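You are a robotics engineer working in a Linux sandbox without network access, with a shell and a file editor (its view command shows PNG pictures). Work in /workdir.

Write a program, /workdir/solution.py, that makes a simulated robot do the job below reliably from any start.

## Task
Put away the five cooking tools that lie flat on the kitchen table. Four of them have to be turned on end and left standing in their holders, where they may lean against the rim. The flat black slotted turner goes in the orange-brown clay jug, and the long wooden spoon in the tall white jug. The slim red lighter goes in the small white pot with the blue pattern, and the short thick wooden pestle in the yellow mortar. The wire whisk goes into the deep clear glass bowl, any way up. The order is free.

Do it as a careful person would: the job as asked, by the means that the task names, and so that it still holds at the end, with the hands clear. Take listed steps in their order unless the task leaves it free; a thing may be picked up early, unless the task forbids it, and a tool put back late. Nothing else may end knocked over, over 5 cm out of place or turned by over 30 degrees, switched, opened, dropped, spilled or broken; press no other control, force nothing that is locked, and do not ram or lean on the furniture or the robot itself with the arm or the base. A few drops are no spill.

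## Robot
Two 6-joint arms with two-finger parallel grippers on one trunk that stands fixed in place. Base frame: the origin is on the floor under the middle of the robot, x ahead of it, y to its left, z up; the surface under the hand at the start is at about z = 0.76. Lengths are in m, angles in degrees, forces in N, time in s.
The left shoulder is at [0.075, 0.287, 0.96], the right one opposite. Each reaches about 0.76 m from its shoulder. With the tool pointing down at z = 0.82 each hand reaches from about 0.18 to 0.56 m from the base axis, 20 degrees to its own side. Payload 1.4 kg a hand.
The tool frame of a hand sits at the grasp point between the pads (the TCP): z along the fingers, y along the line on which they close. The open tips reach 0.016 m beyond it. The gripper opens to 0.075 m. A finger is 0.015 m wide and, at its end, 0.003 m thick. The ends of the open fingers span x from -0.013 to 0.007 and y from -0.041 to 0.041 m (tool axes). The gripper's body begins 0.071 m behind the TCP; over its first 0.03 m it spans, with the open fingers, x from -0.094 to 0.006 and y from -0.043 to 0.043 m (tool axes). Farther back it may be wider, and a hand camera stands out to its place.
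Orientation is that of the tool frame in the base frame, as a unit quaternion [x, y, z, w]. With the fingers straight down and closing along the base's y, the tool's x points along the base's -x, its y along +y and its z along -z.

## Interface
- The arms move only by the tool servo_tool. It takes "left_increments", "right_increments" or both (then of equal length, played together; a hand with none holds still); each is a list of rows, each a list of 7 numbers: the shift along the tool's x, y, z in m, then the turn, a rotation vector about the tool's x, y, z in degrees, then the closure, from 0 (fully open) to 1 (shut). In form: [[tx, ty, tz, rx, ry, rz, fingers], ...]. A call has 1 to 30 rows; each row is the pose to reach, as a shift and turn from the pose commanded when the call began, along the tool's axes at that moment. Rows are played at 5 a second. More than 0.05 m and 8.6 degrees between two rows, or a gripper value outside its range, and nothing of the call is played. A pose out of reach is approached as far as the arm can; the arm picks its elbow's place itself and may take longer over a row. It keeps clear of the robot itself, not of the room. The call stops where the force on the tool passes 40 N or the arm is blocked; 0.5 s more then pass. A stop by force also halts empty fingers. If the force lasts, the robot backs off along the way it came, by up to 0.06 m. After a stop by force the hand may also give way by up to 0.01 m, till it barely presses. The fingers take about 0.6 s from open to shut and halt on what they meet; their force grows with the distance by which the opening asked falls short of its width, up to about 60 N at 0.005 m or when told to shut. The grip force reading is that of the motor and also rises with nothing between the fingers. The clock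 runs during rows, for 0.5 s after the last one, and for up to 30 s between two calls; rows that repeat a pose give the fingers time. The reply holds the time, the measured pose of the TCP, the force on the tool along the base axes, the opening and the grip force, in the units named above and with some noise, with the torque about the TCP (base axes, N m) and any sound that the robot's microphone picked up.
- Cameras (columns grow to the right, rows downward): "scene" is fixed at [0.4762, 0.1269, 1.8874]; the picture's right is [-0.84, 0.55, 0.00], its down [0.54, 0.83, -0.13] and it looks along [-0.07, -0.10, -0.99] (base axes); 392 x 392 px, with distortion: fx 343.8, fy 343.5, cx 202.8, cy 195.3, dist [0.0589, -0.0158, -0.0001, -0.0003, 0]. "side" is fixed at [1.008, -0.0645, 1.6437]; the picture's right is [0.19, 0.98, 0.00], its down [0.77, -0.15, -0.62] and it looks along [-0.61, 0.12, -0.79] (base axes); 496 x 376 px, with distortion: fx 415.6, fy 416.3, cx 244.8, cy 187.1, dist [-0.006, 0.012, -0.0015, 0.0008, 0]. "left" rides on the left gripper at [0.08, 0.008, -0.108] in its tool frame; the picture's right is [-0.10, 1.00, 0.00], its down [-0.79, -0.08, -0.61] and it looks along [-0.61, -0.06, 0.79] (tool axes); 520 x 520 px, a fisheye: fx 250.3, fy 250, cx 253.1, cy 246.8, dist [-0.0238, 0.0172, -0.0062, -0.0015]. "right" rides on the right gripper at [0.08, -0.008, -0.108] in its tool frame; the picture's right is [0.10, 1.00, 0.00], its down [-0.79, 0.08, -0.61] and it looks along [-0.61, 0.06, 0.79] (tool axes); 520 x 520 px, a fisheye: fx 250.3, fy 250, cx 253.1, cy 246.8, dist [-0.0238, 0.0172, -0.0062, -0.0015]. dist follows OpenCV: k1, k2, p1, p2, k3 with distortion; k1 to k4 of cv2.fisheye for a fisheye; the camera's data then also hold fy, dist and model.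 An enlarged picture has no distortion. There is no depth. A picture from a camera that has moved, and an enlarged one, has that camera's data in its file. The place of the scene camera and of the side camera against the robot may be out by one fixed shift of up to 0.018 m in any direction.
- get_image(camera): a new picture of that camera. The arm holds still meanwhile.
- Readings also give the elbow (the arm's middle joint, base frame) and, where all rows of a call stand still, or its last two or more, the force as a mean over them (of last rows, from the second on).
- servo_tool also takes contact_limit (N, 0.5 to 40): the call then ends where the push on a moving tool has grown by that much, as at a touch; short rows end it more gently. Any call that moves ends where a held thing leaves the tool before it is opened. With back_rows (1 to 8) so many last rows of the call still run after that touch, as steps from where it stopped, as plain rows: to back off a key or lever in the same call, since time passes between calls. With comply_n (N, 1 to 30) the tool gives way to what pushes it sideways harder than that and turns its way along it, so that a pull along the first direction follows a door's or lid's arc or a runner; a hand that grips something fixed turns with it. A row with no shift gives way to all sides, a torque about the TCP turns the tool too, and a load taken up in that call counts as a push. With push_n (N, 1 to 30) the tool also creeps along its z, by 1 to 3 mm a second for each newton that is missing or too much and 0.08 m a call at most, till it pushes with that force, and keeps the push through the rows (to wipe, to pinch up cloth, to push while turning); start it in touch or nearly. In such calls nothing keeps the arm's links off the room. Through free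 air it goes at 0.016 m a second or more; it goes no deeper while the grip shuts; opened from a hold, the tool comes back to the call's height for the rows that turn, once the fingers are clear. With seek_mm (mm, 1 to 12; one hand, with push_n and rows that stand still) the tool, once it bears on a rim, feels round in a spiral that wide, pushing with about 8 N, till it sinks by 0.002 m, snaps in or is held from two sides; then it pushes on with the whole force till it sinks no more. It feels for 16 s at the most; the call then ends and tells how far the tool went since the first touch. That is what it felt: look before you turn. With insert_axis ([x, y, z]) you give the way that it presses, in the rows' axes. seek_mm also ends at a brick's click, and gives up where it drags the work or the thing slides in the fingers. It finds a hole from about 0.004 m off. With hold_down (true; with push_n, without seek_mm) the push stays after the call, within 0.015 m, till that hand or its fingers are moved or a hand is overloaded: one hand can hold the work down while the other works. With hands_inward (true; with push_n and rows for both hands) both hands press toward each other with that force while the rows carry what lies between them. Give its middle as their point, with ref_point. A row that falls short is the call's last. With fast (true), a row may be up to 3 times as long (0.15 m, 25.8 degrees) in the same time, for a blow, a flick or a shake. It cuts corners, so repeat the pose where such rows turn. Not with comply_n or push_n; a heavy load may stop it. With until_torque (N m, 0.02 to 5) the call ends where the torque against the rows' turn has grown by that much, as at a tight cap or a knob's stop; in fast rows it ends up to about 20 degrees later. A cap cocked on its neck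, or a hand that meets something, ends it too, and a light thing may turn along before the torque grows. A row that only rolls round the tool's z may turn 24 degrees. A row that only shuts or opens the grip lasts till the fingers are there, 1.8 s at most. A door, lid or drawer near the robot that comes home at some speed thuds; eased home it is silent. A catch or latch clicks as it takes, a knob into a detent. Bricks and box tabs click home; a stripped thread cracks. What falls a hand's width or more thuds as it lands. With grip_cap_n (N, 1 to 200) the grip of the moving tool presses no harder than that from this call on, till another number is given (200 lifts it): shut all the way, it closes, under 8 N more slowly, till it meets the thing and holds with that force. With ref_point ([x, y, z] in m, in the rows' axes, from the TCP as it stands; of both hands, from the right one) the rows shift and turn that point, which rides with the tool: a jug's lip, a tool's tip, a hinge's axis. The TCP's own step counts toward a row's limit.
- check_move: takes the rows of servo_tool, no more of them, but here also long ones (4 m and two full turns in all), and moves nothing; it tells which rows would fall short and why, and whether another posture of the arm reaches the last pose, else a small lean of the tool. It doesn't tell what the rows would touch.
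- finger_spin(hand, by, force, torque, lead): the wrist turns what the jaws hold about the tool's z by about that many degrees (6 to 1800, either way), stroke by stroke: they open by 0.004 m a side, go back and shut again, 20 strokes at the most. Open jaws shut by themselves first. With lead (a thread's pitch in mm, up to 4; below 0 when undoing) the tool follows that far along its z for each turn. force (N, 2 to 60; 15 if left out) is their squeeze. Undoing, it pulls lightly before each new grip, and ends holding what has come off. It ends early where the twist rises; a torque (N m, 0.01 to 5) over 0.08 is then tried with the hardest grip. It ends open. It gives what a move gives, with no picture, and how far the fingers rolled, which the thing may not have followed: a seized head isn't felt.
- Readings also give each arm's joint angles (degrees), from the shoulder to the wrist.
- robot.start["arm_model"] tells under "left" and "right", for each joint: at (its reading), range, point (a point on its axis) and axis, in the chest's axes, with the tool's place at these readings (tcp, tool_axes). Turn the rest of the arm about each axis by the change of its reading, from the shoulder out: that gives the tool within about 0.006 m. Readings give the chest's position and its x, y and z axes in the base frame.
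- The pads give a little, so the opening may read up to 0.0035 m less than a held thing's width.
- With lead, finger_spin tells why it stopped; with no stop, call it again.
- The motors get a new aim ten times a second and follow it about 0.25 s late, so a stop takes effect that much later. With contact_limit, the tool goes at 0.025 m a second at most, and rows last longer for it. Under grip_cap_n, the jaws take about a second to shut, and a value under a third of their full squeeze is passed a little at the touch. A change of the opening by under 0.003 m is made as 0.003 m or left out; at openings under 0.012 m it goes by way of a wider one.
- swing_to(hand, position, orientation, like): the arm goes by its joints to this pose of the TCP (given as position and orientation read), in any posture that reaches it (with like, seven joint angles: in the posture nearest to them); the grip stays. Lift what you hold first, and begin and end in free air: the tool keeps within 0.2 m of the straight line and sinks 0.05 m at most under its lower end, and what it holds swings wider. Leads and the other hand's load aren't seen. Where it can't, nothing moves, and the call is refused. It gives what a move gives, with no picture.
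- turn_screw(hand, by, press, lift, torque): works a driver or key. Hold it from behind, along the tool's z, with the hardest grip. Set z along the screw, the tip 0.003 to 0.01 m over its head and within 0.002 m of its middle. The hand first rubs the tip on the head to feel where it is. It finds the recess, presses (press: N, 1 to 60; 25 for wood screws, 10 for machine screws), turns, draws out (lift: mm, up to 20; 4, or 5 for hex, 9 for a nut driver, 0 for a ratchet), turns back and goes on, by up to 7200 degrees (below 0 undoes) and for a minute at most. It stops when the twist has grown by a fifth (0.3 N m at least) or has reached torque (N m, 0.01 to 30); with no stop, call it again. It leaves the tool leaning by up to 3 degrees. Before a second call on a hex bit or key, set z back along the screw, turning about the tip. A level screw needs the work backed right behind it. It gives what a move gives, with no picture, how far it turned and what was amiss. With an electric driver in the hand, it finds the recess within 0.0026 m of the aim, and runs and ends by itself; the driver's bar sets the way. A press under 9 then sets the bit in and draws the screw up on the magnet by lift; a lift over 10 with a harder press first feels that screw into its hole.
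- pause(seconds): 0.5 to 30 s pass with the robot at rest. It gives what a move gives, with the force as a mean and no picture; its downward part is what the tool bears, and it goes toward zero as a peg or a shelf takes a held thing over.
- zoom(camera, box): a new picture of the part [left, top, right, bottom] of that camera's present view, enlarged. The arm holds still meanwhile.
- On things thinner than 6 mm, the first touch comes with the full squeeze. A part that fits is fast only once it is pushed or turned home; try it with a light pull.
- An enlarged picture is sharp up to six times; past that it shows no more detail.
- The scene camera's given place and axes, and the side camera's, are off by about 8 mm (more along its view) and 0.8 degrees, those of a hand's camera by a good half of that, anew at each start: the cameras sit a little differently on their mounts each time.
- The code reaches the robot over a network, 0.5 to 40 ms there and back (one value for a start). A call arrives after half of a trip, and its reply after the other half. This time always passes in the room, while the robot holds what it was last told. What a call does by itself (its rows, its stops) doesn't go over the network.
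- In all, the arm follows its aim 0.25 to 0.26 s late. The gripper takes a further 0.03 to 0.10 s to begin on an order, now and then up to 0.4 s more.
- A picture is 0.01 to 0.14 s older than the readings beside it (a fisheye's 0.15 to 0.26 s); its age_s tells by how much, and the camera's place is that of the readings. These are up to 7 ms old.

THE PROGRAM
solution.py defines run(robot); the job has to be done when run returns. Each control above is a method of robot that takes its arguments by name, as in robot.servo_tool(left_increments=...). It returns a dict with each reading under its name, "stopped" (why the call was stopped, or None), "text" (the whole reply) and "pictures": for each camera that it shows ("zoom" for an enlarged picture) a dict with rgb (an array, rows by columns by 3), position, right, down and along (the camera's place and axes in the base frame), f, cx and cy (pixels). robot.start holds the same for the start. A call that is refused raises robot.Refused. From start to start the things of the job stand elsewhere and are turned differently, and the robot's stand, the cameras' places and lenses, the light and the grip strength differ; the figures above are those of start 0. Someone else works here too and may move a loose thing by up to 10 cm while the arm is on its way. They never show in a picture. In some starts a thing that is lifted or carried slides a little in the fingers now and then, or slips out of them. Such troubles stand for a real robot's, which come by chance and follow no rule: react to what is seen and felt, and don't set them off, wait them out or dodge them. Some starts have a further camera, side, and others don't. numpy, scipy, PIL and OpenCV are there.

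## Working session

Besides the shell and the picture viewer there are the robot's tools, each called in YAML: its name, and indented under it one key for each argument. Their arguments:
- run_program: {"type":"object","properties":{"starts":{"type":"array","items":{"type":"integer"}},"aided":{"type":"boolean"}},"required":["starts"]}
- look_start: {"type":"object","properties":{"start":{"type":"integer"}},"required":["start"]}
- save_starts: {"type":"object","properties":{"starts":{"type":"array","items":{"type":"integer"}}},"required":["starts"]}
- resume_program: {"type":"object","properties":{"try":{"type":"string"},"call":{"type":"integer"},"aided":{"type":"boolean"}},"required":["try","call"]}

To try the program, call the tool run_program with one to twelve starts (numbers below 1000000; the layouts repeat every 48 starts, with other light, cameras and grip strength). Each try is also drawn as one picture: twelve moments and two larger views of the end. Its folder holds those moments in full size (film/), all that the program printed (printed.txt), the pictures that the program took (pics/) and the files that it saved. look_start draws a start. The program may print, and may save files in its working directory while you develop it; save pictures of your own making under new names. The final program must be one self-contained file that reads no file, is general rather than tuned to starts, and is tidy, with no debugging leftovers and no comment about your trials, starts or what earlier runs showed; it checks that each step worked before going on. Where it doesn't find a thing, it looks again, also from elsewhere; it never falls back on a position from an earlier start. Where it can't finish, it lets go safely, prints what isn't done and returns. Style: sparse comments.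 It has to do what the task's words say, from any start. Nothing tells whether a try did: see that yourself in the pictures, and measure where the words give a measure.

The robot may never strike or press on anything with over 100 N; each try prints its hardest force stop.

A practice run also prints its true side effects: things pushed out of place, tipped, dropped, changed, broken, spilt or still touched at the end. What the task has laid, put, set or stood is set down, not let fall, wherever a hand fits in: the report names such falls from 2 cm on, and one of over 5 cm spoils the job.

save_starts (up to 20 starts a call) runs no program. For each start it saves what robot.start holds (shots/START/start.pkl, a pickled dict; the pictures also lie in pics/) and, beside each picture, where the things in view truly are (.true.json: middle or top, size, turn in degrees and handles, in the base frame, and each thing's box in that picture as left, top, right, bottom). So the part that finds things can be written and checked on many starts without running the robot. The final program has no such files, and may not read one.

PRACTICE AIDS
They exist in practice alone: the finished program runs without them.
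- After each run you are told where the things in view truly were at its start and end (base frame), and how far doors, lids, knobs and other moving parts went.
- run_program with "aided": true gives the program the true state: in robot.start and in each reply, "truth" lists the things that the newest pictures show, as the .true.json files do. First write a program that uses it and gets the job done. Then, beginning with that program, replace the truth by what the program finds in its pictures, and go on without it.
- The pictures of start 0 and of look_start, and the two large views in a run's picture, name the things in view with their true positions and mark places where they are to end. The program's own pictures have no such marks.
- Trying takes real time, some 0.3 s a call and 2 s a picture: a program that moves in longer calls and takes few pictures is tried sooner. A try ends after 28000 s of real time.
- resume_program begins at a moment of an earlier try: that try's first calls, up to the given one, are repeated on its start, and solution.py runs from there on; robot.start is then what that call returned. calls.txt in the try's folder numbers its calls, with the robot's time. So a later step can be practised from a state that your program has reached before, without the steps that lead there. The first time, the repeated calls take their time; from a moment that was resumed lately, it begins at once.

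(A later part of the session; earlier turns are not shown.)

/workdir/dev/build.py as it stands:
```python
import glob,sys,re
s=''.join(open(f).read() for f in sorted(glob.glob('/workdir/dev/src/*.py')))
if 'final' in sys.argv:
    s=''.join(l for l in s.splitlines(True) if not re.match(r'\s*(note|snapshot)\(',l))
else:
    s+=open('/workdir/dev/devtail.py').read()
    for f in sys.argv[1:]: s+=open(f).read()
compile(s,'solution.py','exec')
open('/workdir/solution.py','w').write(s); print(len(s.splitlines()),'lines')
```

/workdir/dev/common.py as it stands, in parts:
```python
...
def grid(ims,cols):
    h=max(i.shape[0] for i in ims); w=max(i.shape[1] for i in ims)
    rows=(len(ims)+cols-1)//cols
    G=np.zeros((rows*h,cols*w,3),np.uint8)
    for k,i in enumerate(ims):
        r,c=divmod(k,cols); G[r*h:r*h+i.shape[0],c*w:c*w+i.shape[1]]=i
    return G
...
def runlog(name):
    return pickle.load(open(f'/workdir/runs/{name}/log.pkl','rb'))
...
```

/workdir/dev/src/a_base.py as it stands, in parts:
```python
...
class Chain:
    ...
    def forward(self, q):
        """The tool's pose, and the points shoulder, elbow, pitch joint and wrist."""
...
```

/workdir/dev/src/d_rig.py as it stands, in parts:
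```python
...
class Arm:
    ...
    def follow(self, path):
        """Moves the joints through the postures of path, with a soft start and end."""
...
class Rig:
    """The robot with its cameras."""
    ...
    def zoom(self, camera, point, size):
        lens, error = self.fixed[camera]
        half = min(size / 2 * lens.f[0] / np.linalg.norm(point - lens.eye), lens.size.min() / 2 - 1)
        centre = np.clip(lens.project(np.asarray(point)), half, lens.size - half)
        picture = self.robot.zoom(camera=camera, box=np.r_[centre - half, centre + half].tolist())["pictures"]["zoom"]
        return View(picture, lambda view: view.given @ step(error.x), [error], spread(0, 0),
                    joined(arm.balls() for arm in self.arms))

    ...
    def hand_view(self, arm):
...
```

View /workdir/runs/007_start35/film.png

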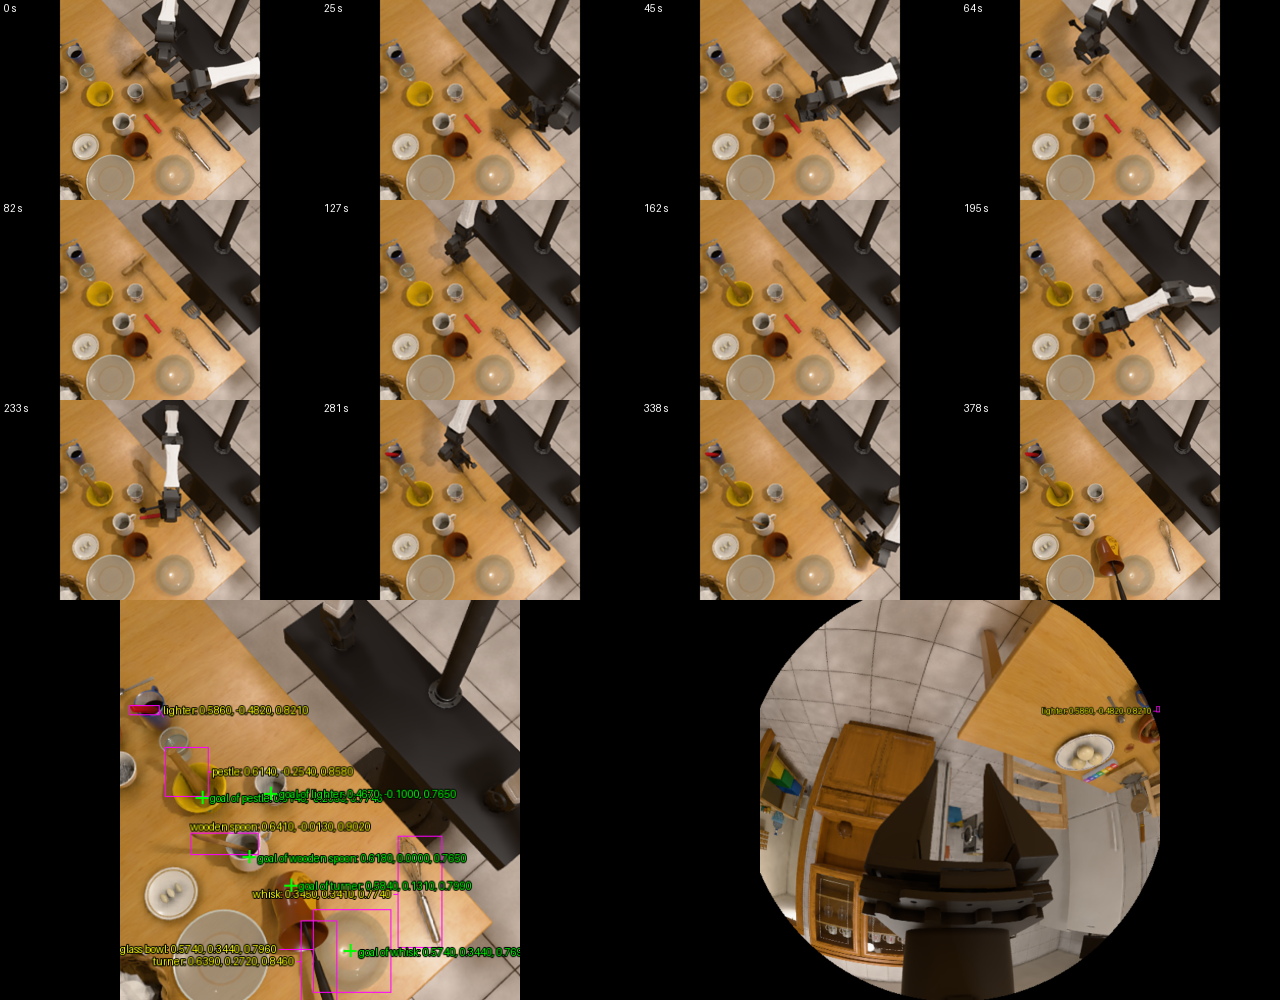

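```bash
cd /workdir; cat runs/007_start35/printed.txt | cut -c1-200 | head -92; ls runs/007_start35 | tr '\n' ' '
```

```text
#10 c2 search mortar 0.327 [mortar mid [ 0.598 -0.199  0.847] x [ 1.    -0.011 -0.   ]]
#10 c3 search clay jug 0.267 [clay jug mid [0.623 0.13  0.926] x [ 0.995 -0.105  0.   ]]
#10 c6 search turner 0.414 [turner mid [0.283 0.265 0.775] x [ 0.007 -1.    -0.001] err [-2  5  5] true yaw -89.0 tilt 0]
#10 c8 search lighter 0.381 [lighter mid [0.486 0.068 0.766] x [-0.03 -1.    0.  ] err [-9  1  0] true yaw 0.0 tilt 90]
#10 c11 search whisk 0.437 [whisk mid [0.433 0.294 0.78 ] x [ 0.02  -1.     0.001] err [ 3 -6 -7] true yaw -90.0 tilt 0]
#50 c31 search mortar 0.423 [mortar mid [ 0.607 -0.206  0.847] x [0.996 0.094 0.   ]]
#50 c37 search clay jug 0.386 [clay jug mid [0.635 0.125 0.926] x [ 0.999 -0.054 -0.   ]]
#50 c42 search white jug 0.389 [white jug mid [ 0.614 -0.005  0.912] x [ 0.997 -0.072  0.   ]]
#50 c48 search pot 0.307 [pot mid [ 0.571 -0.474  0.855] x [ 0.999  0.036 -0.   ]]
#50 c53 search bowl 0.414 [bowl mid [0.577 0.336 0.831] x [ 1.     0.017 -0.   ]]
#50 c59 search turner 0.542 [turner mid [0.288 0.257 0.776] x [ 0.012 -1.    -0.   ] err [ 3 -3  6] true yaw -89.0 tilt 0]
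#50 c64 search lighter 0.518 [lighter mid [0.494 0.062 0.767] x [-0.01  -1.    -0.004] err [-1 -5  1] true yaw 0.0 tilt 90]
#50 c69 search whisk 0.340 [whisk mid [0.434 0.297 0.78 ] x [-0.006 -1.     0.005] err [ 4 -3 -7] true yaw -90.0 tilt 0]
#50 c75 search spoon 0.329 [spoon mid [ 0.352 -0.133  0.769] x [-0.035 -0.999 -0.007] err [-1 -3 -1] true yaw -91.0 tilt 10]
#50 c80 search pestle 0.254 [pestle mid [ 0.362 -0.251  0.783] x [-0.995 -0.097 -0.005] err [-4  1  0] true yaw -84.0 tilt 87]
#50 c87 survey morta=0.311 clay =0.417 turne=0.468 light=0.340 whisk=0.324 white=0.368 pot=0.219 bowl=0.230 spoon=0.199 pestl=0.284 ([ 0.784  0.861 -1.102 -0.191  0.796 -0.865] [ 0.51   0.234 -0.069 -
#50 c88 plan pestle 7.609 right [ 0.145 -0.349  0.     1.     2.   ] (0 0 4 (22 8) (130 115 145) 0)
#54 c90 bias right [ 0.099 -0.557  0.103 -1.538  0.877 -1.654]
#56 c92 track pestle 0.206 (0.186 0.177 0.129) [pestle mid [ 0.364 -0.252  0.783] x [-0.996 -0.092  0.006] err [-2  0  0] true yaw -84.0 tilt 87]
#60 c93 bias right [ 0.036 -0.604 -0.168 -1.837  0.992 -2.208]
#60 c93 track pestle 0.102 () [pestle mid [ 0.374 -0.254  0.785] x [-0.998 -0.061 -0.011] err [ 8 -2  2] true yaw -84.0 tilt 87]
#62 c93 at grip [2.759 0.483 1.743]
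#63 c93 shut 0.023 0.023
#66 c94 bias right [-0.12  -0.492 -0.02  -0.14   1.41  -1.713]
#68 c94 gauge (0.255 237) [-0.9 -8.1 -0.7 10.7  1.6  0. ] [pestle mid [ 0.301 -0.26   0.838] x [-0.987 -0.047  0.154] err [-61  -6   4] true yaw -84.0 tilt 85]
#68 c94 placing 0.003
#71 c95 bias right [-0.965 -0.095  0.568  0.767  2.661 -1.596]
#73 c95 gauge (0.230 265) [ -2.2   3.2   2.  -27.    0.7  -4.4] [pestle mid [ 0.605 -0.253  0.983] x [ 0.033 -0.423  0.906] err [  2 -22  18] true yaw 50.0 tilt 26]
#73 c96 track mortar 0.237 (0.234 0.092 0.016) [mortar mid [ 0.614 -0.211  0.846] x [0.994 0.112 0.   ]]
#78 c96 bias right [-0.8  0.2  0.2 -0.1  1.9 -4.2]
#78 c96 gauge (0.023 31) [ -4.6   3.    1.2 -16.3   0.5   4.6] [pestle mid [ 0.605 -0.252  0.949] x [ 0.022 -0.404  0.914] err [ -6 -16  33] true yaw 54.0 tilt 23]
#80 c96 at floor [-0.018  1.015  2.066]
#82 c96 bias right [-0.5 -0.1  0.3 -0.9  3.  -3.8]
#89 c97 bias right [-0.758  0.51   0.017 -0.437 -0.961 -2.658]
#91 c97 standing (0.266 185) [pestle mid [ 0.606 -0.211  0.765] x [ 0.026 -0.386  0.922] err [ -8  43 -93] true yaw 66.0 tilt 27]
#100 c98 review morta=0.294 clay =0.410 turne=0.466 light=0.343 whisk=0.323 white=0.369 pot=0.224 bowl=0.231 spoon=0.151 pestl=0.125
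#100 c98 plan whisk 3.759 left [0.07  0.175 0.14  1.    0.   ] (289 -50 25 (62) (70 90 50) 3)
#104 c99 bias left [ 0.759  0.045 -0.079  2.43   1.989 -0.52 ]
#106 c101 track whisk 0.030 (0.285 0.274 0.193) [whisk mid [0.437 0.3   0.78 ] x [-0.013 -1.     0.001] err [ 93 -13   6] true yaw -109.0 tilt 168]
the whisk has been moved
#115 c102 review morta=0.297 clay =0.412 turne=0.468 light=0.343 whisk=0.281 white=0.369 pot=0.225 bowl=0.247 spoon=0.154 pestl=0.111
#115 c103 plan lighter 6.200 left [ 0.035  0.524  0.    -1.     1.   ] None
#119 c104 bias left [ 0.333  0.372 -0.157  0.434  1.154 -2.155]
#121 c105 track lighter 0.210 (0.162 0.142 0.137) [lighter mid [0.496 0.056 0.767] x [-0.025 -1.    -0.001] err [  1 -11   1] true yaw 0.0 tilt 90]
#125 c106 bias left [ 0.106  0.008  0.344 -1.647  0.288 -1.713]
#125 c106 track lighter 0.391 () [lighter mid [0.496 0.056 0.767] x [-0.027 -1.    -0.001] err [  1 -11   1] true yaw 0.0 tilt 90]
#127 c106 at grip [-2.099 -0.243 -0.717]
#128 c106 shut 0.023 0.021
#131 c106 bias left [ 0.4  0.4 -0.   0.1 -3.7 -2.4]
#133 c106 gauge (0.108 192) [ 2.3  8.3  3.6 -1.3  0.4 -6. ] [lighter mid [0.486 0.092 0.814] x [ 0.035 -0.986 -0.164] err [-1 23  6] true yaw 0.0 tilt 91]
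#136 c108 bias left [-0.089 -0.108 -0.095  2.677 -0.969 -2.698]
#136 c108 gauge (0.349 63) [-9.3 -8.2 -3.3 -6.1  1.2  2.2] [lighter mid [0.444 0.045 0.86 ] x [ 0.808 -0.565  0.165] err [-26  14   9] true yaw 55.0 tilt 80]
#143 c108 bias left [-0.337  0.373 -0.379  1.279 -2.378 -1.734]
#145 c109 track lighter 0.330 (0.365 0.363 0.181) [lighter mid [0.475 0.029 0.766] x [ 0.871 -0.491 -0.01 ] err [-3 -7  0] true yaw 59.0 tilt 90]
#146 c110 plan lighter 1.839 right [0.014 0.    0.    1.    1.   ] (132 -3 1 (9) (20 14) 0.700)
#151 c111 bias right [ 0.2 -0.3 -0.6  0.6  3.  -5.5]
#153 c112 track lighter 0.372 (0.358 0.330 0.214) [lighter mid [0.477 0.028 0.766] x [ 0.863 -0.505 -0.007] err [-1 -8  0] true yaw 59.0 tilt 90]
#157 c113 bias right [ 0.2 -0.2 -0.6 -0.1  1.2 -6.4]
#157 c113 track lighter 0.504 () [lighter mid [0.477 0.028 0.766] x [ 0.862 -0.507 -0.006] err [-1 -8  0] true yaw 59.0 tilt 90]
#159 c113 at grip [-0.4  1.6  4.3]
#160 c113 shut 0.023 0.021
#163 c113 bias right [ 0.4 -0.4 -0.3 -2.7  0.9 -4.3]
#165 c113 gauge (0.352 343) [-1.9 -4.6 -0.1 -1.1 -0.2 -3.7] [lighter mid [0.424 0.051 0.81 ] x [ 0.859 -0.508  0.063] err [-49  21  12] true yaw 59.0 tilt 91]
#165 c113 placing 0.954
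#169 c114 bias right [-0.2  0.1 -0.3  4.2  1.8 -2.5]
#171 c114 gauge (0.165 375) [ 2.546  2.866 -0.485  2.367 -0.515  1.082] [lighter mid [ 0.567 -0.476  0.99 ] x [-0.119  0.022 -0.993] err [-7  0 48] true yaw -92.0 tilt 176]
#171 c115 track pot 0.147 (0.166 0.142 0.114) [pot mid [ 0.575 -0.477  0.855] x [ 0.997  0.08  -0.   ]]
#176 c116 bias right [-0.6  0.1 -0.7 -0.7  5.7 -7.9]
#176 c116 gauge (0.403 56) [ 0.4  5.9 -0.1 -6.9 -0.2  3.3] [lighter mid [ 0.565 -0.473  0.92 ] x [-0.049 -0.009 -0.999] err [-12   4  62] true yaw -89.0 tilt 174]
#178 c116 at floor [ 2.  -1.   5.8]
#180 c116 bias right [-0.3  0.2 -0.7  0.7  4.1 -9. ]
#187 c117 bias right [-0.8  0.3 -1.1  0.4  7.4 -7. ]
#189 c117 standing (0.270 151) [lighter mid [ 0.564 -0.479  0.779] x [-0.415 -0.02  -0.91 ] err [-22   3 -42] true yaw -92.0 tilt 145]
#198 c118 review morta=0.292 clay =0.407 turne=0.466 whisk=0.279 white=0.353 pot=0.230 bowl=0.251 spoon=0.148 pestl=0.112 light=0.192
#198 c118 plan spoon 0.085 right [ 0.185 -0.175  0.    -1.     0.   ] (0 -5 1 (7) (185 172 198) 0)
#202 c119 bias right [-0.4  0.   0.1  1.   0.3 -5.6]
#204 c122 track spoon 0.251 (0.239 0.222 0.204) [spoon mid [ 0.357 -0.131  0.769] x [-0.062 -0.998 -0.011] err [ 2 -1  1] true yaw -93.0 tilt 13]
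#208 c122 bias right [-0.4 -0.3  0.   0.4  0.3 -4.4]
#208 c122 track spoon 0.441 () [spoon mid [ 0.359 -0.134  0.769] x [-0.055 -0.998 -0.01 ] err [ 4 -4  1] true yaw -93.0 tilt 13]
#210 c122 at grip [-1.83  -0.421  0.154]
#211 c122 shut 0.010 0.010
#214 c122 bias right [-0.7 -0.5  0.1  4.4 -2.8 -4.5]
#216 c123 gauge (0.319 240) [ 5.9 -2.8  0.1 -1.1  2.5 -7.8] [spoon mid [ 0.351 -0.166  0.824] x [-0.049 -0.998  0.049] err [  4 -35   5] true yaw -92.0 tilt 9]
#216 c123 placing 0.000
#220 c123 bias right [ 0.1  0.1 -0.3  3.1 -0.5  0.2]
#222 c124 gauge (0.190 272) [-5.9  5.9  1.1  6.  -1.1  5.2] [spoon mid [ 0.614 -0.02   1.122] x [0.227 0.078 0.971] err [-3 -9 40] true yaw 15.0 tilt 80]
#222 c124 track white jug 0.260 (0.170 0.134 0.067) [white jug mid [ 0.617 -0.004  0.912] x [-0.999  0.039 -0.   ]]
#227 c125 bias right [ 0.142  0.789 -0.468  0.63   0.582  1.351]
#227 c125 gauge (0.295 20) [ 0.7 -0.1  0.5 -4.5  0.1 -0.2] [spoon mid [ 0.624 -0.009  0.971] x [0.116 0.009 0.993] err [-3 -7 30] true yaw -33.0 tilt 88]
#229 c125 at floor [ 0.242 -0.347  0.831]
#231 c125 bias right [ 0.199  0.009 -0.235  0.759 -0.899 -0.265]
#238 c126 bias right [ 0.483  0.57  -0.292  1.189  0.553 -0.973]
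calls.txt film film.png log.pkl pics printed.txt s050_survey.jpg s056_track_pestle.jpg s060_track_pestle.jpg s068_gauge_pestle.jpg s073_gauge_pestle.jpg s073_track_mortar.jpg s078_gauge_pestle.jpg s084_floor.jpg s091_standing_pestle.jpg s106_track_whisk.jpg s121_track_lighter.jpg s125_track_lighter.jpg s133_gauge_lighter.jpg s136_gauge_lighter.jpg s145_track_lighter.jpg s153_track_lighter.jpg s157_track_lighter.jpg s165_gauge_lighter.jpg s171_gauge_lighter.jpg s171_track_pot.jpg s176_gauge_lighter.jpg s182_floor.jpg s189_standing_lighter.jpg s204_track_spoon.jpg s208_track_spoon.jpg s216_gauge_spoon.jpg s222_gauge_spoon.jpg s222_track_white_jug.jpg s227_gauge_spoon.jpg s233_floor.jpg s240_standing_spoon.jpg s255_track_turner.jpg s259_track_turner.jpg s267_gauge_turner.jpg s273_gauge_turner.jpg s273_track_clay_jug.jpg s278_gauge_turner.jpg s284_floor.jpg s291_standing_turner.jpg solution.py 
```

```bash
cd /workdir/dev; cat > cat.py <<'E'
import sys,cv2,glob,numpy as np
from common import grid
run=sys.argv[1]; ims=[]
for k in sys.argv[2:]:
    k,_,sel=k.partition(':')
    f=sorted(glob.glob(f'/workdir/runs/{run}/s{k}*.jpg') if not run.startswith('/') else glob.glob(f'{run}/s{k}*.jpg'))[0]; im=cv2.imread(f)
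    parts=[]; x=0
    while x<im.shape[1]:
        w=640 if (im.shape[1]-x)%844 else 844
        parts.append(im[:,x:x+w]); x+=w
    for j,p in enumerate(parts):
        if not sel or str(j) in sel:
            p=p[:,(p.shape[1]-640)//2:][:,:640].copy(); cv2.putText(p,f.split('/')[-1][:-4],(5,20),0,0.6,(255,255,255),2); ims.append(p)
G=grid(ims,min(3,len(ims)) if len(ims)!=4 else 2)
if len(ims)>6: G=cv2.resize(G,None,fx=0.8,fy=0.8,interpolation=cv2.INTER_AREA)
cv2.imwrite('/workdir/view/c.png',G)
E
python3 cat.py 007_start27 056:01 060 125:0 129 087:0
```

```text
(no output)
```

View /workdir/view/c.png

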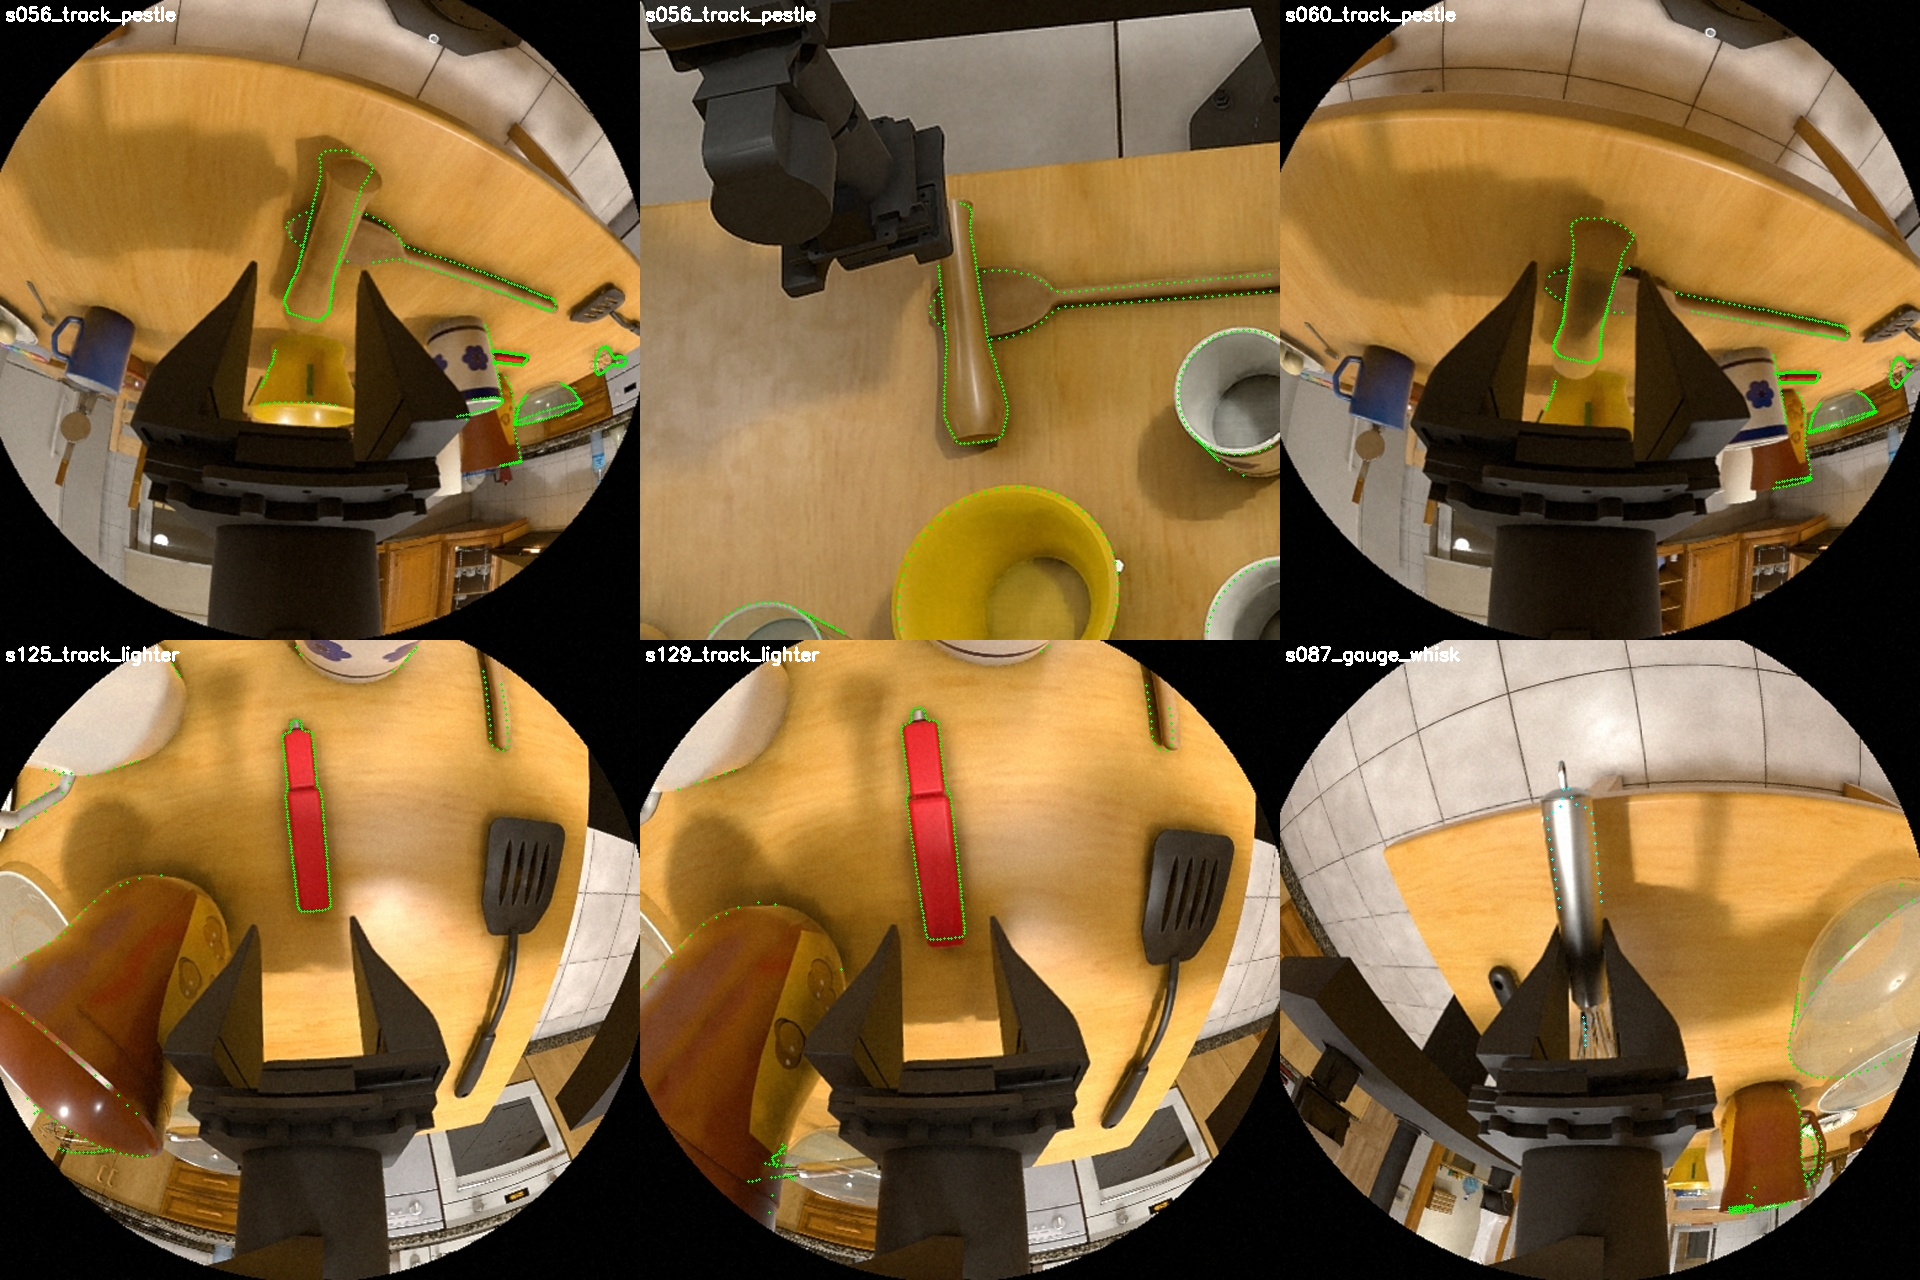

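```bash
cd /workdir/dev; python3 cat.py 007_start35 106:01 284 291; cat > forces.py <<'E'
from common import *
import sys
s,l=runlog(sys.argv[1]); a,b=int(sys.argv[2]),int(sys.argv[3])
np.set_printoptions(precision=1,suppress=True,linewidth=200)
for k,(n,t,kw,o) in enumerate(l,1):
    if a<=k<=b and 'left_position' in o:
        h=[x[:-11] for x in kw if x.endswith('increments')]
        if h: hand=h[0]; r=np.array(kw[hand+'_increments']); d=f'{len(r)} rows {r[-1,:3]*1000} {r[-1,3:6]} g{r[-1,6]:.2f}'
        else: d=n
        try: print(k,hand,d,'| p',np.array(o[hand+'_position'])*1000,'F',o[hand+'_ft_force'],'q',o[hand+'_joint angles'],'open',o[hand+'_opening'],o[hand+'_finger_force'],o['stopped'],[x for x in o['text'].split('\n') if not x.startswith(('left','right','time','chest'))])
        except NameError: pass
E
python3 forces.py 007_start27 120 134;  python3 forces.py 007_start35 274 294
```

```text
120 left 3 rows [0. 0. 0.] [0. 0. 0.] g0.38 | p [ 148.9  636.1 1075.1] F [0.4, 0.0, -2.6] q [-75.3, 2.2, 0.0, 82.5, 66.0, 89.6, -0.6] open 0.0471 0.0 None []
121 left 20 rows [ 471.7 -471.1    6.8] [ -1.2  38.3 -15.9] g0.38 | p [498.1 118.4 842. ] F [2.2, 0.1, 0.7] q [14.7, 43.2, 0.0, 78.8, 53.6, 82.2, 105.2] open 0.0471 0.0 None []
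122 left pause | p [497.6 117.5 842.2] F [-2.5, 0.5, 1.0] q [14.7, 43.2, 0.0, 78.8, 53.6, 82.1, 105.2] open 0.0471 0.2 None []
126 left 1 rows [-0.4  3.4  7.9] [-0.9  0.8  0.1] g0.38 | p [496.7 116.4 838.1] F [0.0, 1.4, 2.0] q [14.7, 43.4, 0.0, 79.6, 52.5, 81.3, 105.1] open 0.0471 0.0 None []
127 left 3 rows [-7.   3.5 40.1] [-0.8  0.1  0.4] g0.38 | p [494.  116.5 798.1] F [-1.7, -0.1, 2.8] q [14.6, 47.2, 0.0, 82.6, 46.5, 80.8, 104.7] open 0.0471 0.0 None []
128 left pause | p [493.5 115.8 798.3] F [-0.7, -0.8, 1.2] q [14.7, 47.2, 0.0, 82.6, 46.5, 80.8, 104.7] open 0.0471 0.1 None []
130 left 3 rows [-2.1 -0.6 16.2] [ 0.2 -0.1 -0.6] g0.38 | p [502.5 113.2 792.1] F [0.2, 0.2, 3.3] q [14.7, 47.9, 0.0, 83.2, 42.9, 80.8, 105.0] open 0.0471 0.2 None ['the left forearm leant on something, up to 5 N']
131 left 4 rows [-4.7  9.  15. ] [-2.  -0.7 -0.7] g0.38 | p [504.3 113.2 790.8] F [-1.1, 0.4, 7.0] q [14.6, 48.0, 0.0, 83.5, 41.9, 80.8, 105.2] open 0.0471 0.0 None ['the left forearm leant on something, up to 10 N']
132 left 3 rows [0. 0. 0.] [0. 0. 0.] g1.00 | p [505.1 112.5 790.9] F [-1.6, 0.1, 7.1] q [14.7, 48.0, 0.0, 83.6, 41.7, 80.7, 105.4] open 0.0 42.2 None ['the left forearm leant on something, up to 10 N']
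133 left 3 rows [0. 0. 0.] [0. 0. 0.] g0.38 | p [503.6 112.2 790.9] F [-6.4, 2.4, 6.3] q [14.8, 48.0, 0.0, 83.4, 42.3, 80.8, 105.4] open 0.0467 0.1 None ['the left forearm leant on something, up to 12 N']
134 left 4 rows [ 10.9  -3.7 -58.8] [-0. -0. -0.] g0.38 | p [483.8 118.4 806.1] F [-1.1, -0.2, -2.8] q [14.6, 47.6, 0.0, 79.6, 53.3, 80.7, 105.3] open 0.0467 0.1 None ['the left forearm leant on something, up to 10 N']
274 left 2 rows [17.6 -7.2 13.3] [ 2.  -1.6  0.3] g1.00 | p [ 619.1  129.2 1212. ] F [5.0, -0.9, 3.5] q [18.4, 21.1, 0.0, 63.5, 13.4, 94.9, -0.4] open 0.0236 53.9 None []
275 left 5 rows [78.  -0.9  8.5] [-0.1 -0.9  0.3] g1.00 | p [ 620.7  129.1 1130.4] F [4.6, -1.2, 0.6] q [18.4, 18.1, 0.0, 86.8, -7.3, 94.7, -1.1] open 0.0236 53.4 None []
276 left 5 rows [67.5 -1.6  4.7] [-0.1 -0.5 -0.4] g1.00 | p [ 615.8  130.4 1076.7] F [1.4, -0.9, 2.6] q [18.4, 18.4, 0.0, 100.7, -23.6, 94.8, -1.1] open 0.0236 54.5 None []
277 left pause | p [ 616.   130.4 1076. ] F [1.3, 0.0, 1.9] q [18.4, 18.5, 0.0, 100.7, -23.7, 94.8, -1.1] open 0.0236 54.0 None []
279 left 4 rows [29.9  0.6 -2.2] [-0.5  1.8 -0.7] g1.00 | p [ 612.4  131.7 1045.9] F [-0.9, 0.9, 2.5] q [18.5, 19.7, 0.0, 104.8, -27.3, 95.2, -0.4] open 0.0236 54.3 None []
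280 left 2 rows [ 7.5  0.9 -0.4] [-0.3  0.1 -0.2] g1.00 | p [ 611.5  133.1 1038.4] F [0.0, -0.4, 0.1] q [18.4, 20.0, 0.0, 105.8, -28.3, 95.3, -0.2] open 0.0236 54.0 None []
281 left pause | p [ 611.4  133.2 1038.3] F [-0.5, -0.4, 1.8] q [18.4, 20.0, 0.0, 105.8, -28.3, 95.4, -0.2] open 0.0236 53.9 None []
285 left 3 rows [0. 0. 0.] [0. 0. 0.] g0.62 | p [ 612.3  132.8 1041.3] F [0.0, -0.8, 1.0] q [18.4, 20.0, 0.0, 105.9, -29.2, 95.5, 0.1] open 0.0285 0.0 None []
286 left 3 rows [0. 0. 0.] [0. 0. 0.] g0.37 | p [ 612.3  132.7 1041.3] F [-0.6, -0.9, 0.9] q [18.4, 20.0, 0.0, 105.9, -29.2, 95.5, 0.1] open 0.0475 0.0 None []
287 left 6 rows [  3.5  -0.1 -50.8] [0.1 0.8 0.4] g0.37 | p [ 566.   144.5 1039.3] F [4.1, -1.3, 1.1] q [18.9, 10.6, 0.0, 118.0, -31.2, 95.8, -0.1] open 0.0475 0.1 None []
288 left pause | p [ 566.   144.4 1039.2] F [2.8, -1.8, 0.2] q [18.9, 10.6, 0.0, 118.0, -31.2, 95.8, -0.1] open 0.0475 0.0 None []
292 left 24 rows [  35.9  377.5 -516.9] [-75.2  42.3 -50.9] g0.37 | p [ 143.8  629.2 1068.5] F [0.9, -0.7, -2.8] q [-75.7, -0.2, 0.0, 86.6, 64.2, 89.9, -0.4] open 0.0475 0.1 None []
```

View /workdir/view/c.png

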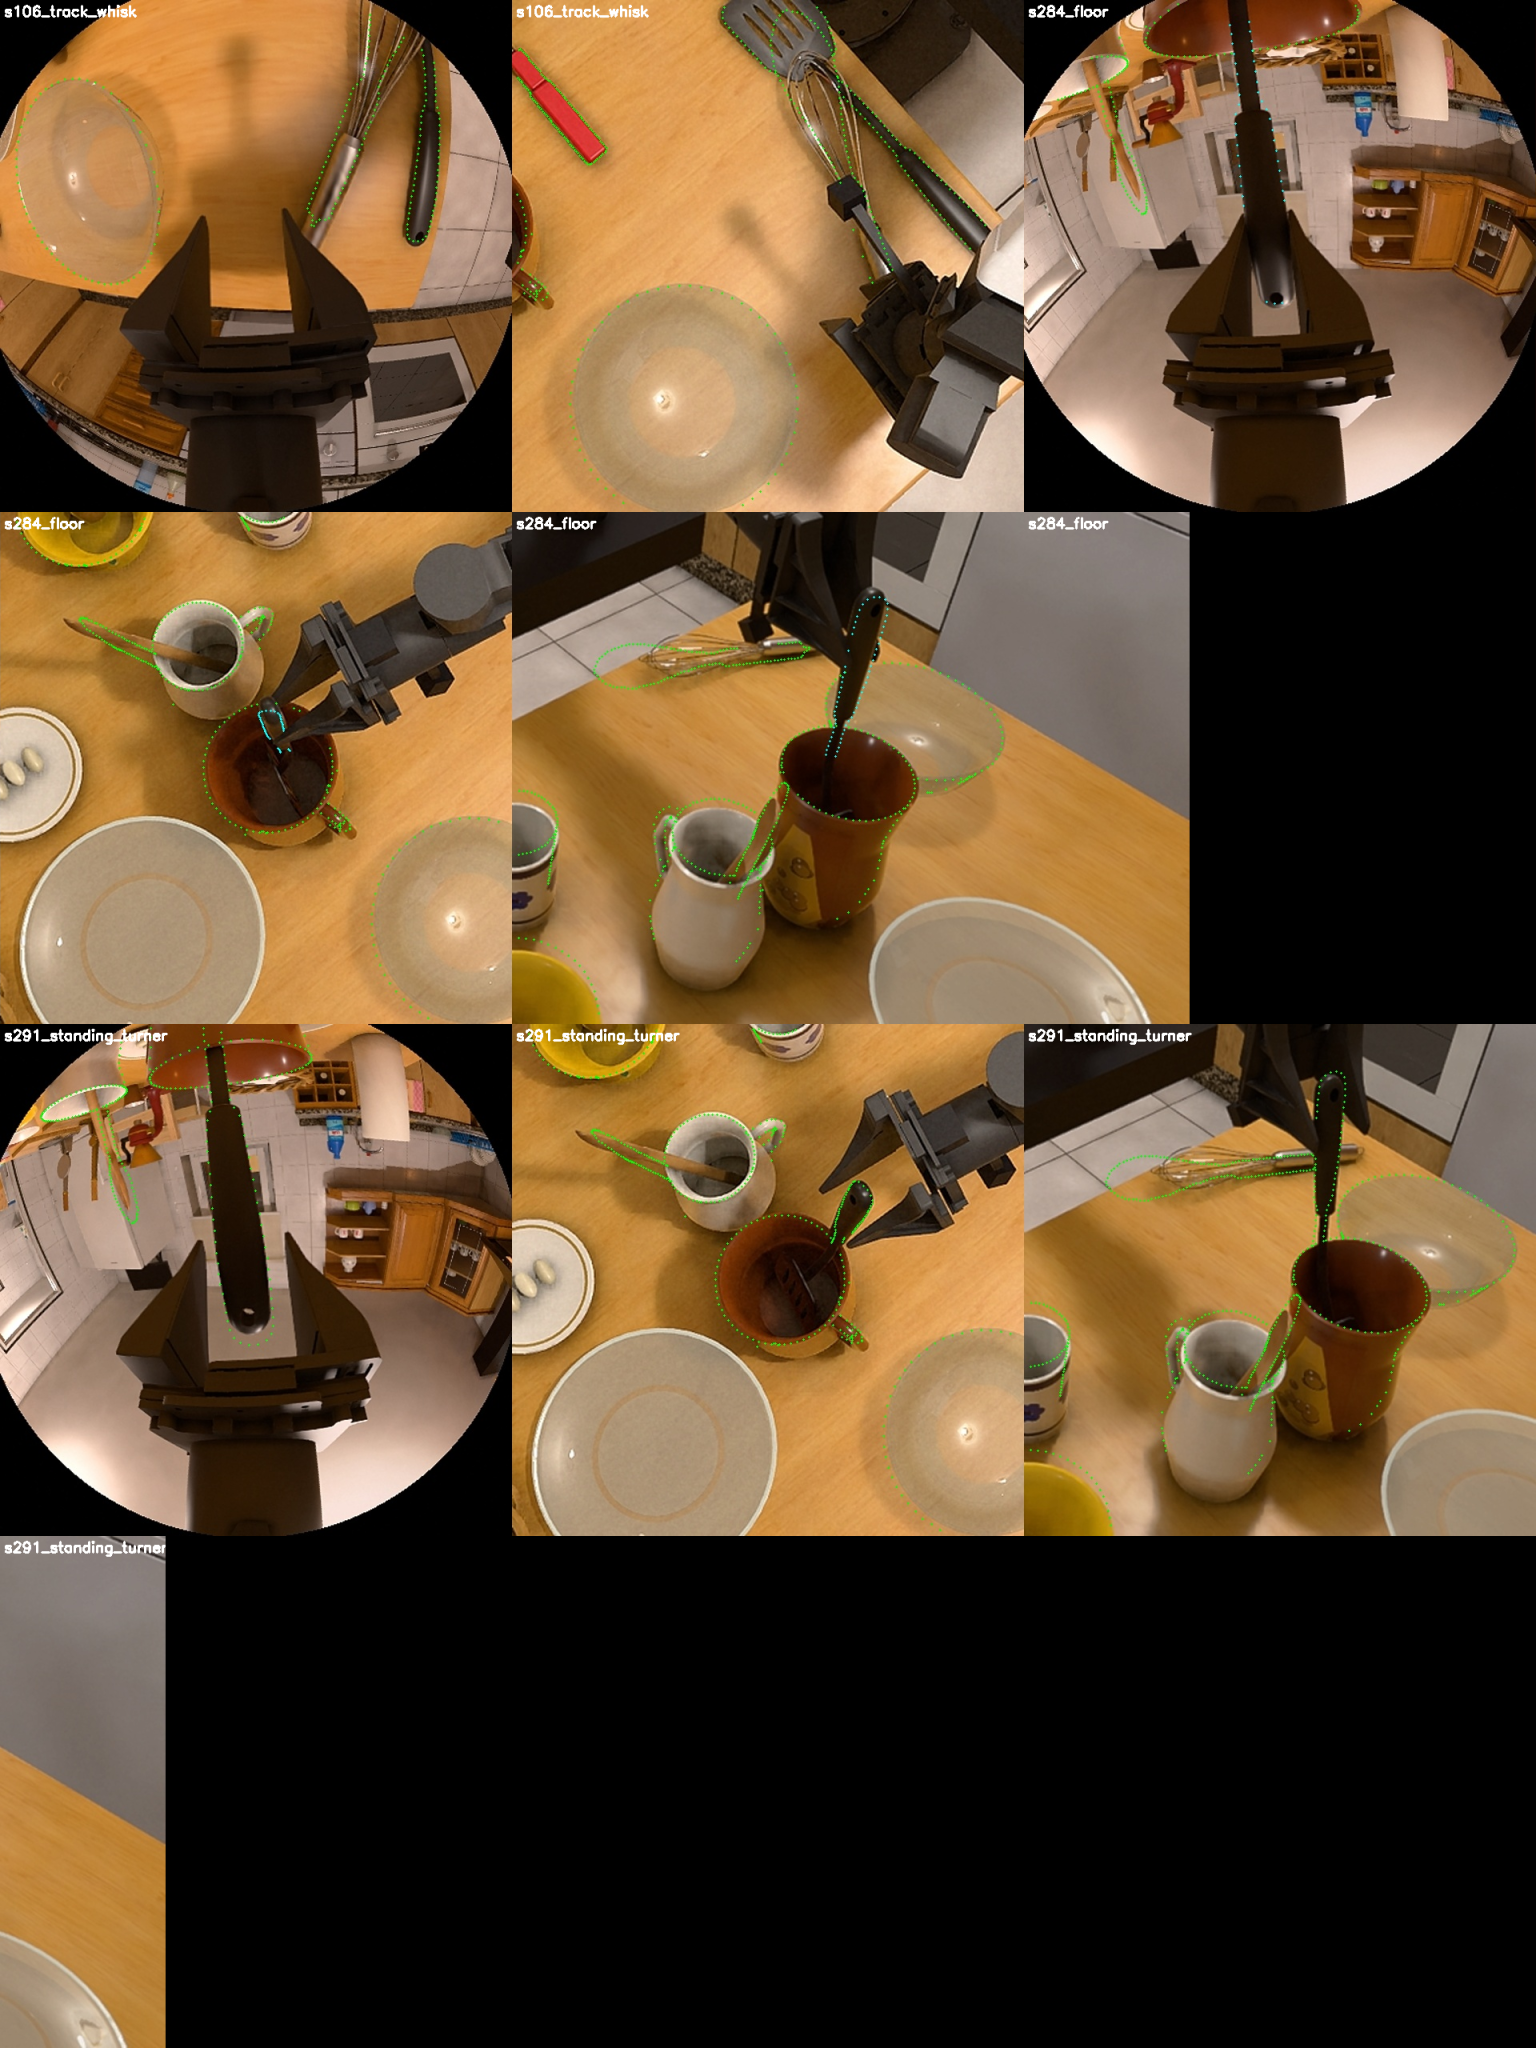

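```bash
cd /workdir; ls runs/007_start27/film; sed -n 125,136p runs/007_start27/calls.txt; grep -c . runs/007_start27/calls.txt; cd dev; python3 - <<'E'
from common import *
for r in ['007_start27','007_start35']:
    s,l=runlog(r)
    for k,(n,t,kw,o) in enumerate(l,1):
        x=[x for x in o['text'].split('\n') if not x.startswith(('left_','right_','left j','right j','time','chest','taken')) and 'f, cx' not in x]
        if x: print(r,k,n,x)
E
```

```text
00_0s.png
01_20s.png
02_37s.png
03_50s.png
04_69s.png
05_82s.png
06_131s.png
07_148s.png
08_178s.png
09_202s.png
10_242s.png
11_257s.png
125 186.3 s zoom
126 188.2 s servo_tool
127 189.4 s servo_tool
128 190.4 s pause
129 190.4 s get_image
130 191.8 s servo_tool
131 193.2 s servo_tool
132 194.5 s servo_tool
133 195.8 s servo_tool
134 197.1 s servo_tool
135 202.2 s servo_tool
136 202.2 s zoom
195
007_start27 130 servo_tool ['the left forearm leant on something, up to 5 N']
007_start27 131 servo_tool ['the left forearm leant on something, up to 10 N']
007_start27 132 servo_tool ['the left forearm leant on something, up to 10 N']
007_start27 133 servo_tool ['the left forearm leant on something, up to 12 N']
007_start27 134 servo_tool ['the left forearm leant on something, up to 10 N']
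```

View /workdir/runs/007_start27/film.png

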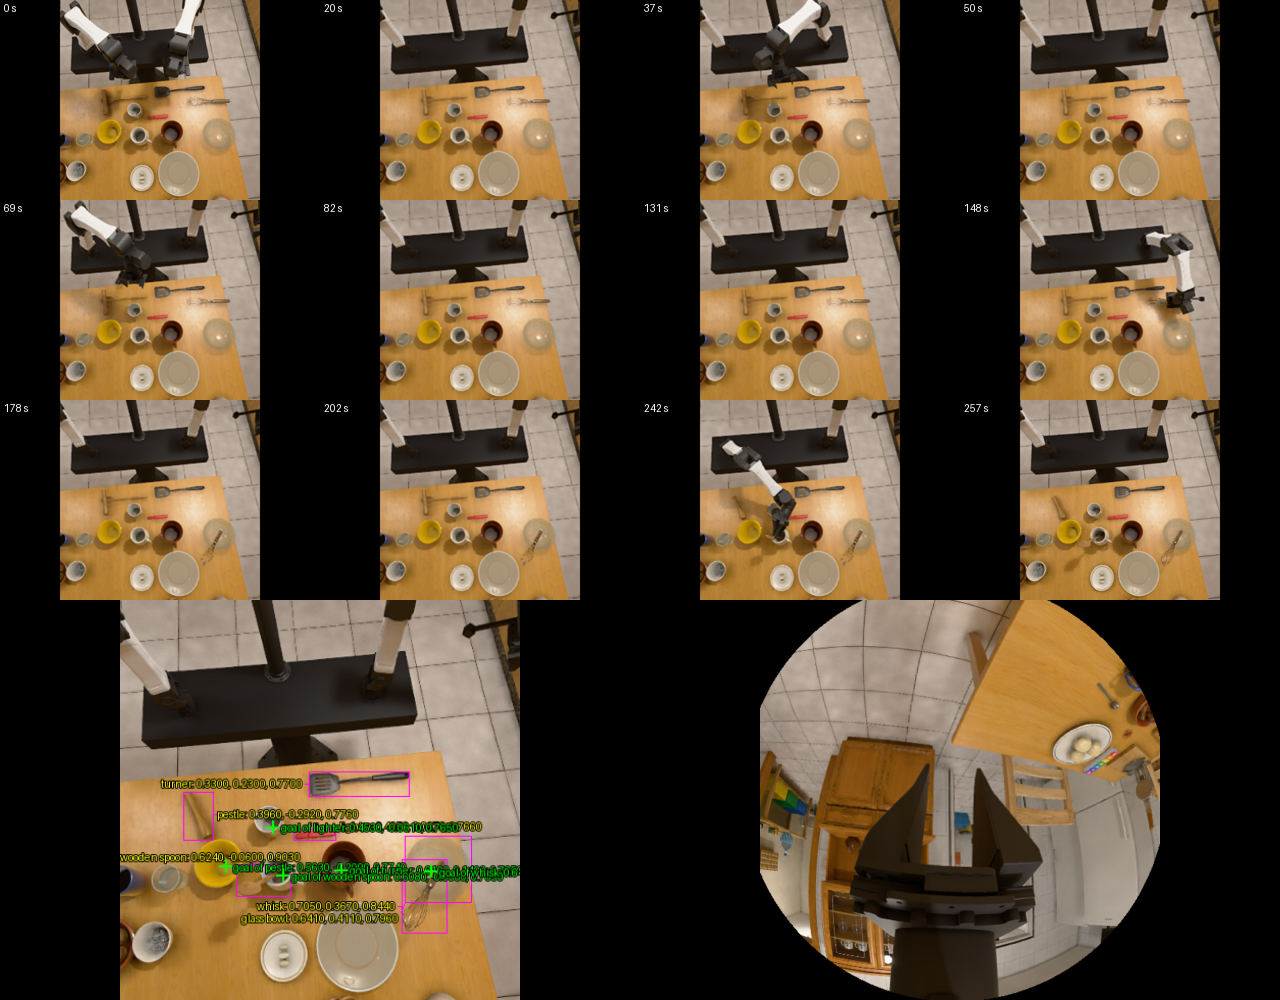

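```bash
cd /workdir/dev; cat > x1.py <<'E'


def plain_run(robot):
    rig = Rig(robot)
    L, R = rig.arms
    for cam in rig.fixed:
        v = rig.zoom(cam, np.array([0.45, 0.18, 0.95]), 0.5)
    for q in [(-30, -10, 100, 10, 30, 0)]:
        R.follow([np.array(q)])
        rig.hand_view(R)
E
python3 build.py x1.py; python3 - <<'E'
from t22 import *
a=rig.arms[1]
for q in [(-30,-10,100,10,30,0),(-30,-10,100,10,150,0),(-10,0,100,0,150,0),(-10,0,100,0,30,0)]:
    M=a.chain.forward(np.array(q,float))[0]; print(q,M[:3,3],M[:3,2],(M@a.mount)[:3,2])
E
```

```text
1473 lines
(-30, -10, 100, 10, 30, 0) [ 0.45 -0.36  1.21] [ 0.86  0.5  -0.09] [0.74 0.4  0.54]
(-30, -10, 100, 10, 150, 0) [ 0.31 -0.61  1.21] [-0.01 -1.   -0.09] [ 0.15 -0.84  0.52]
(-10, 0, 100, 0, 150, 0) [ 0.45 -0.51  1.17] [ 0.33 -0.94 -0.09] [ 0.42 -0.74  0.52]
(-10, 0, 100, 0, 30, 0) [ 0.5  -0.23  1.17] [ 0.64  0.77 -0.09] [0.56 0.63 0.54]
```

```bash
cd /workdir/dev; sed -i 's/\[(-30, -10, 100, 10, 30, 0)\]/[(-10, -10, 110, 40, 15, -40)]/' x1.py; python3 build.py x1.py
```

```text
1473 lines
```

resume_program:
  try: "007_start27"
  call: 131

```text
start 27: the program ran to its end; ended at 193 s after 0 calls; force stops 0; side effects: clay jug is still touched; picture: runs/008_start27/film.png
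truly, at the start (base frame, m): pestle middle [0.366, -0.252, 0.783], turned -84.0 degrees; mortar top [0.563, -0.209, 0.774], turned 101.0 degrees; turner middle [0.33, 0.23, 0.77], turned -90.0 degrees; clay jug top [0.61, 0.14, 0.765], turned -90.0 degrees; wooden spoon middle [0.353, -0.13, 0.77], turned -91.0 degrees; milk jug top [0.608, -0.038, 0.765], turned 57.0 degrees; lighter middle [0.495, 0.067, 0.766], turned 0.0 degrees; lighter pot top [0.453, -0.061, 0.765], turned 71.0 degrees; whisk middle [0.432, 0.405, 0.786], turned -95.0 degrees; glass bowl middle [0.641, 0.411, 0.796], turned 87.0 degrees; blue and white pot middle [0.453, -0.061, 0.808], turned 71.0 degrees; clay jug middle [0.626, 0.14, 0.843], turned -90.0 degrees; mortar middle [0.563, -0.209, 0.804], turned 101.0 degrees; milk jug middle [0.615, -0.028, 0.835], turned 57.0 degrees
truly, at the end (base frame, m): pestle middle [0.366, -0.252, 0.783], turned -84.0 degrees; mortar top [0.563, -0.209, 0.774], turned 101.0 degrees; turner middle [0.33, 0.23, 0.77], turned -90.0 degrees; clay jug top [0.61, 0.14, 0.765], turned -90.0 degrees; wooden spoon middle [0.353, -0.13, 0.77], turned -91.0 degrees; milk jug top [0.608, -0.038, 0.765], turned 57.0 degrees; lighter middle [0.495, 0.067, 0.766], turned 0.0 degrees; lighter pot top [0.453, -0.061, 0.765], turned 71.0 degrees; whisk middle [0.705, 0.367, 0.844], turned -50.0 degrees; glass bowl middle [0.641, 0.411, 0.796], turned 87.0 degrees; clay jug middle [0.626, 0.14, 0.843], turned -90.0 degrees; blue and white pot middle [0.453, -0.061, 0.808], turned 71.0 degrees; milk jug middle [0.615, -0.028, 0.835], turned 57.0 degrees; glass plate middle [0.825, 0.158, 0.77], turned -90.0 degrees; mortar middle [0.563, -0.209, 0.804], turned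 101.0 degrees; garlic clove middle [0.809, -0.05, 0.773], turned -90.0 degrees
Traceback (most recent call last):
  File "solution.py", line 1457, in run
    plain_run(recorder)
    ~~~~~~~~~^^^^^^^^^^
  File "solution.py", line 1467, in plain_run
    rig = Rig(robot)
  File "solution.py", line 833, in __init__
    self.arms = [Arm(self, name) for name in ("left", "right")]
                 ~~~^^^^^^^^^^^^
  File "solution.py", line 748, in __init__
    self.mount = inverse(self.reading) @ Lens(start["pictures"][name]).given
                                              ~~~~~~~~~~~~~~~~~^^^^^^
KeyError: 'left'

#0 c0 end
```

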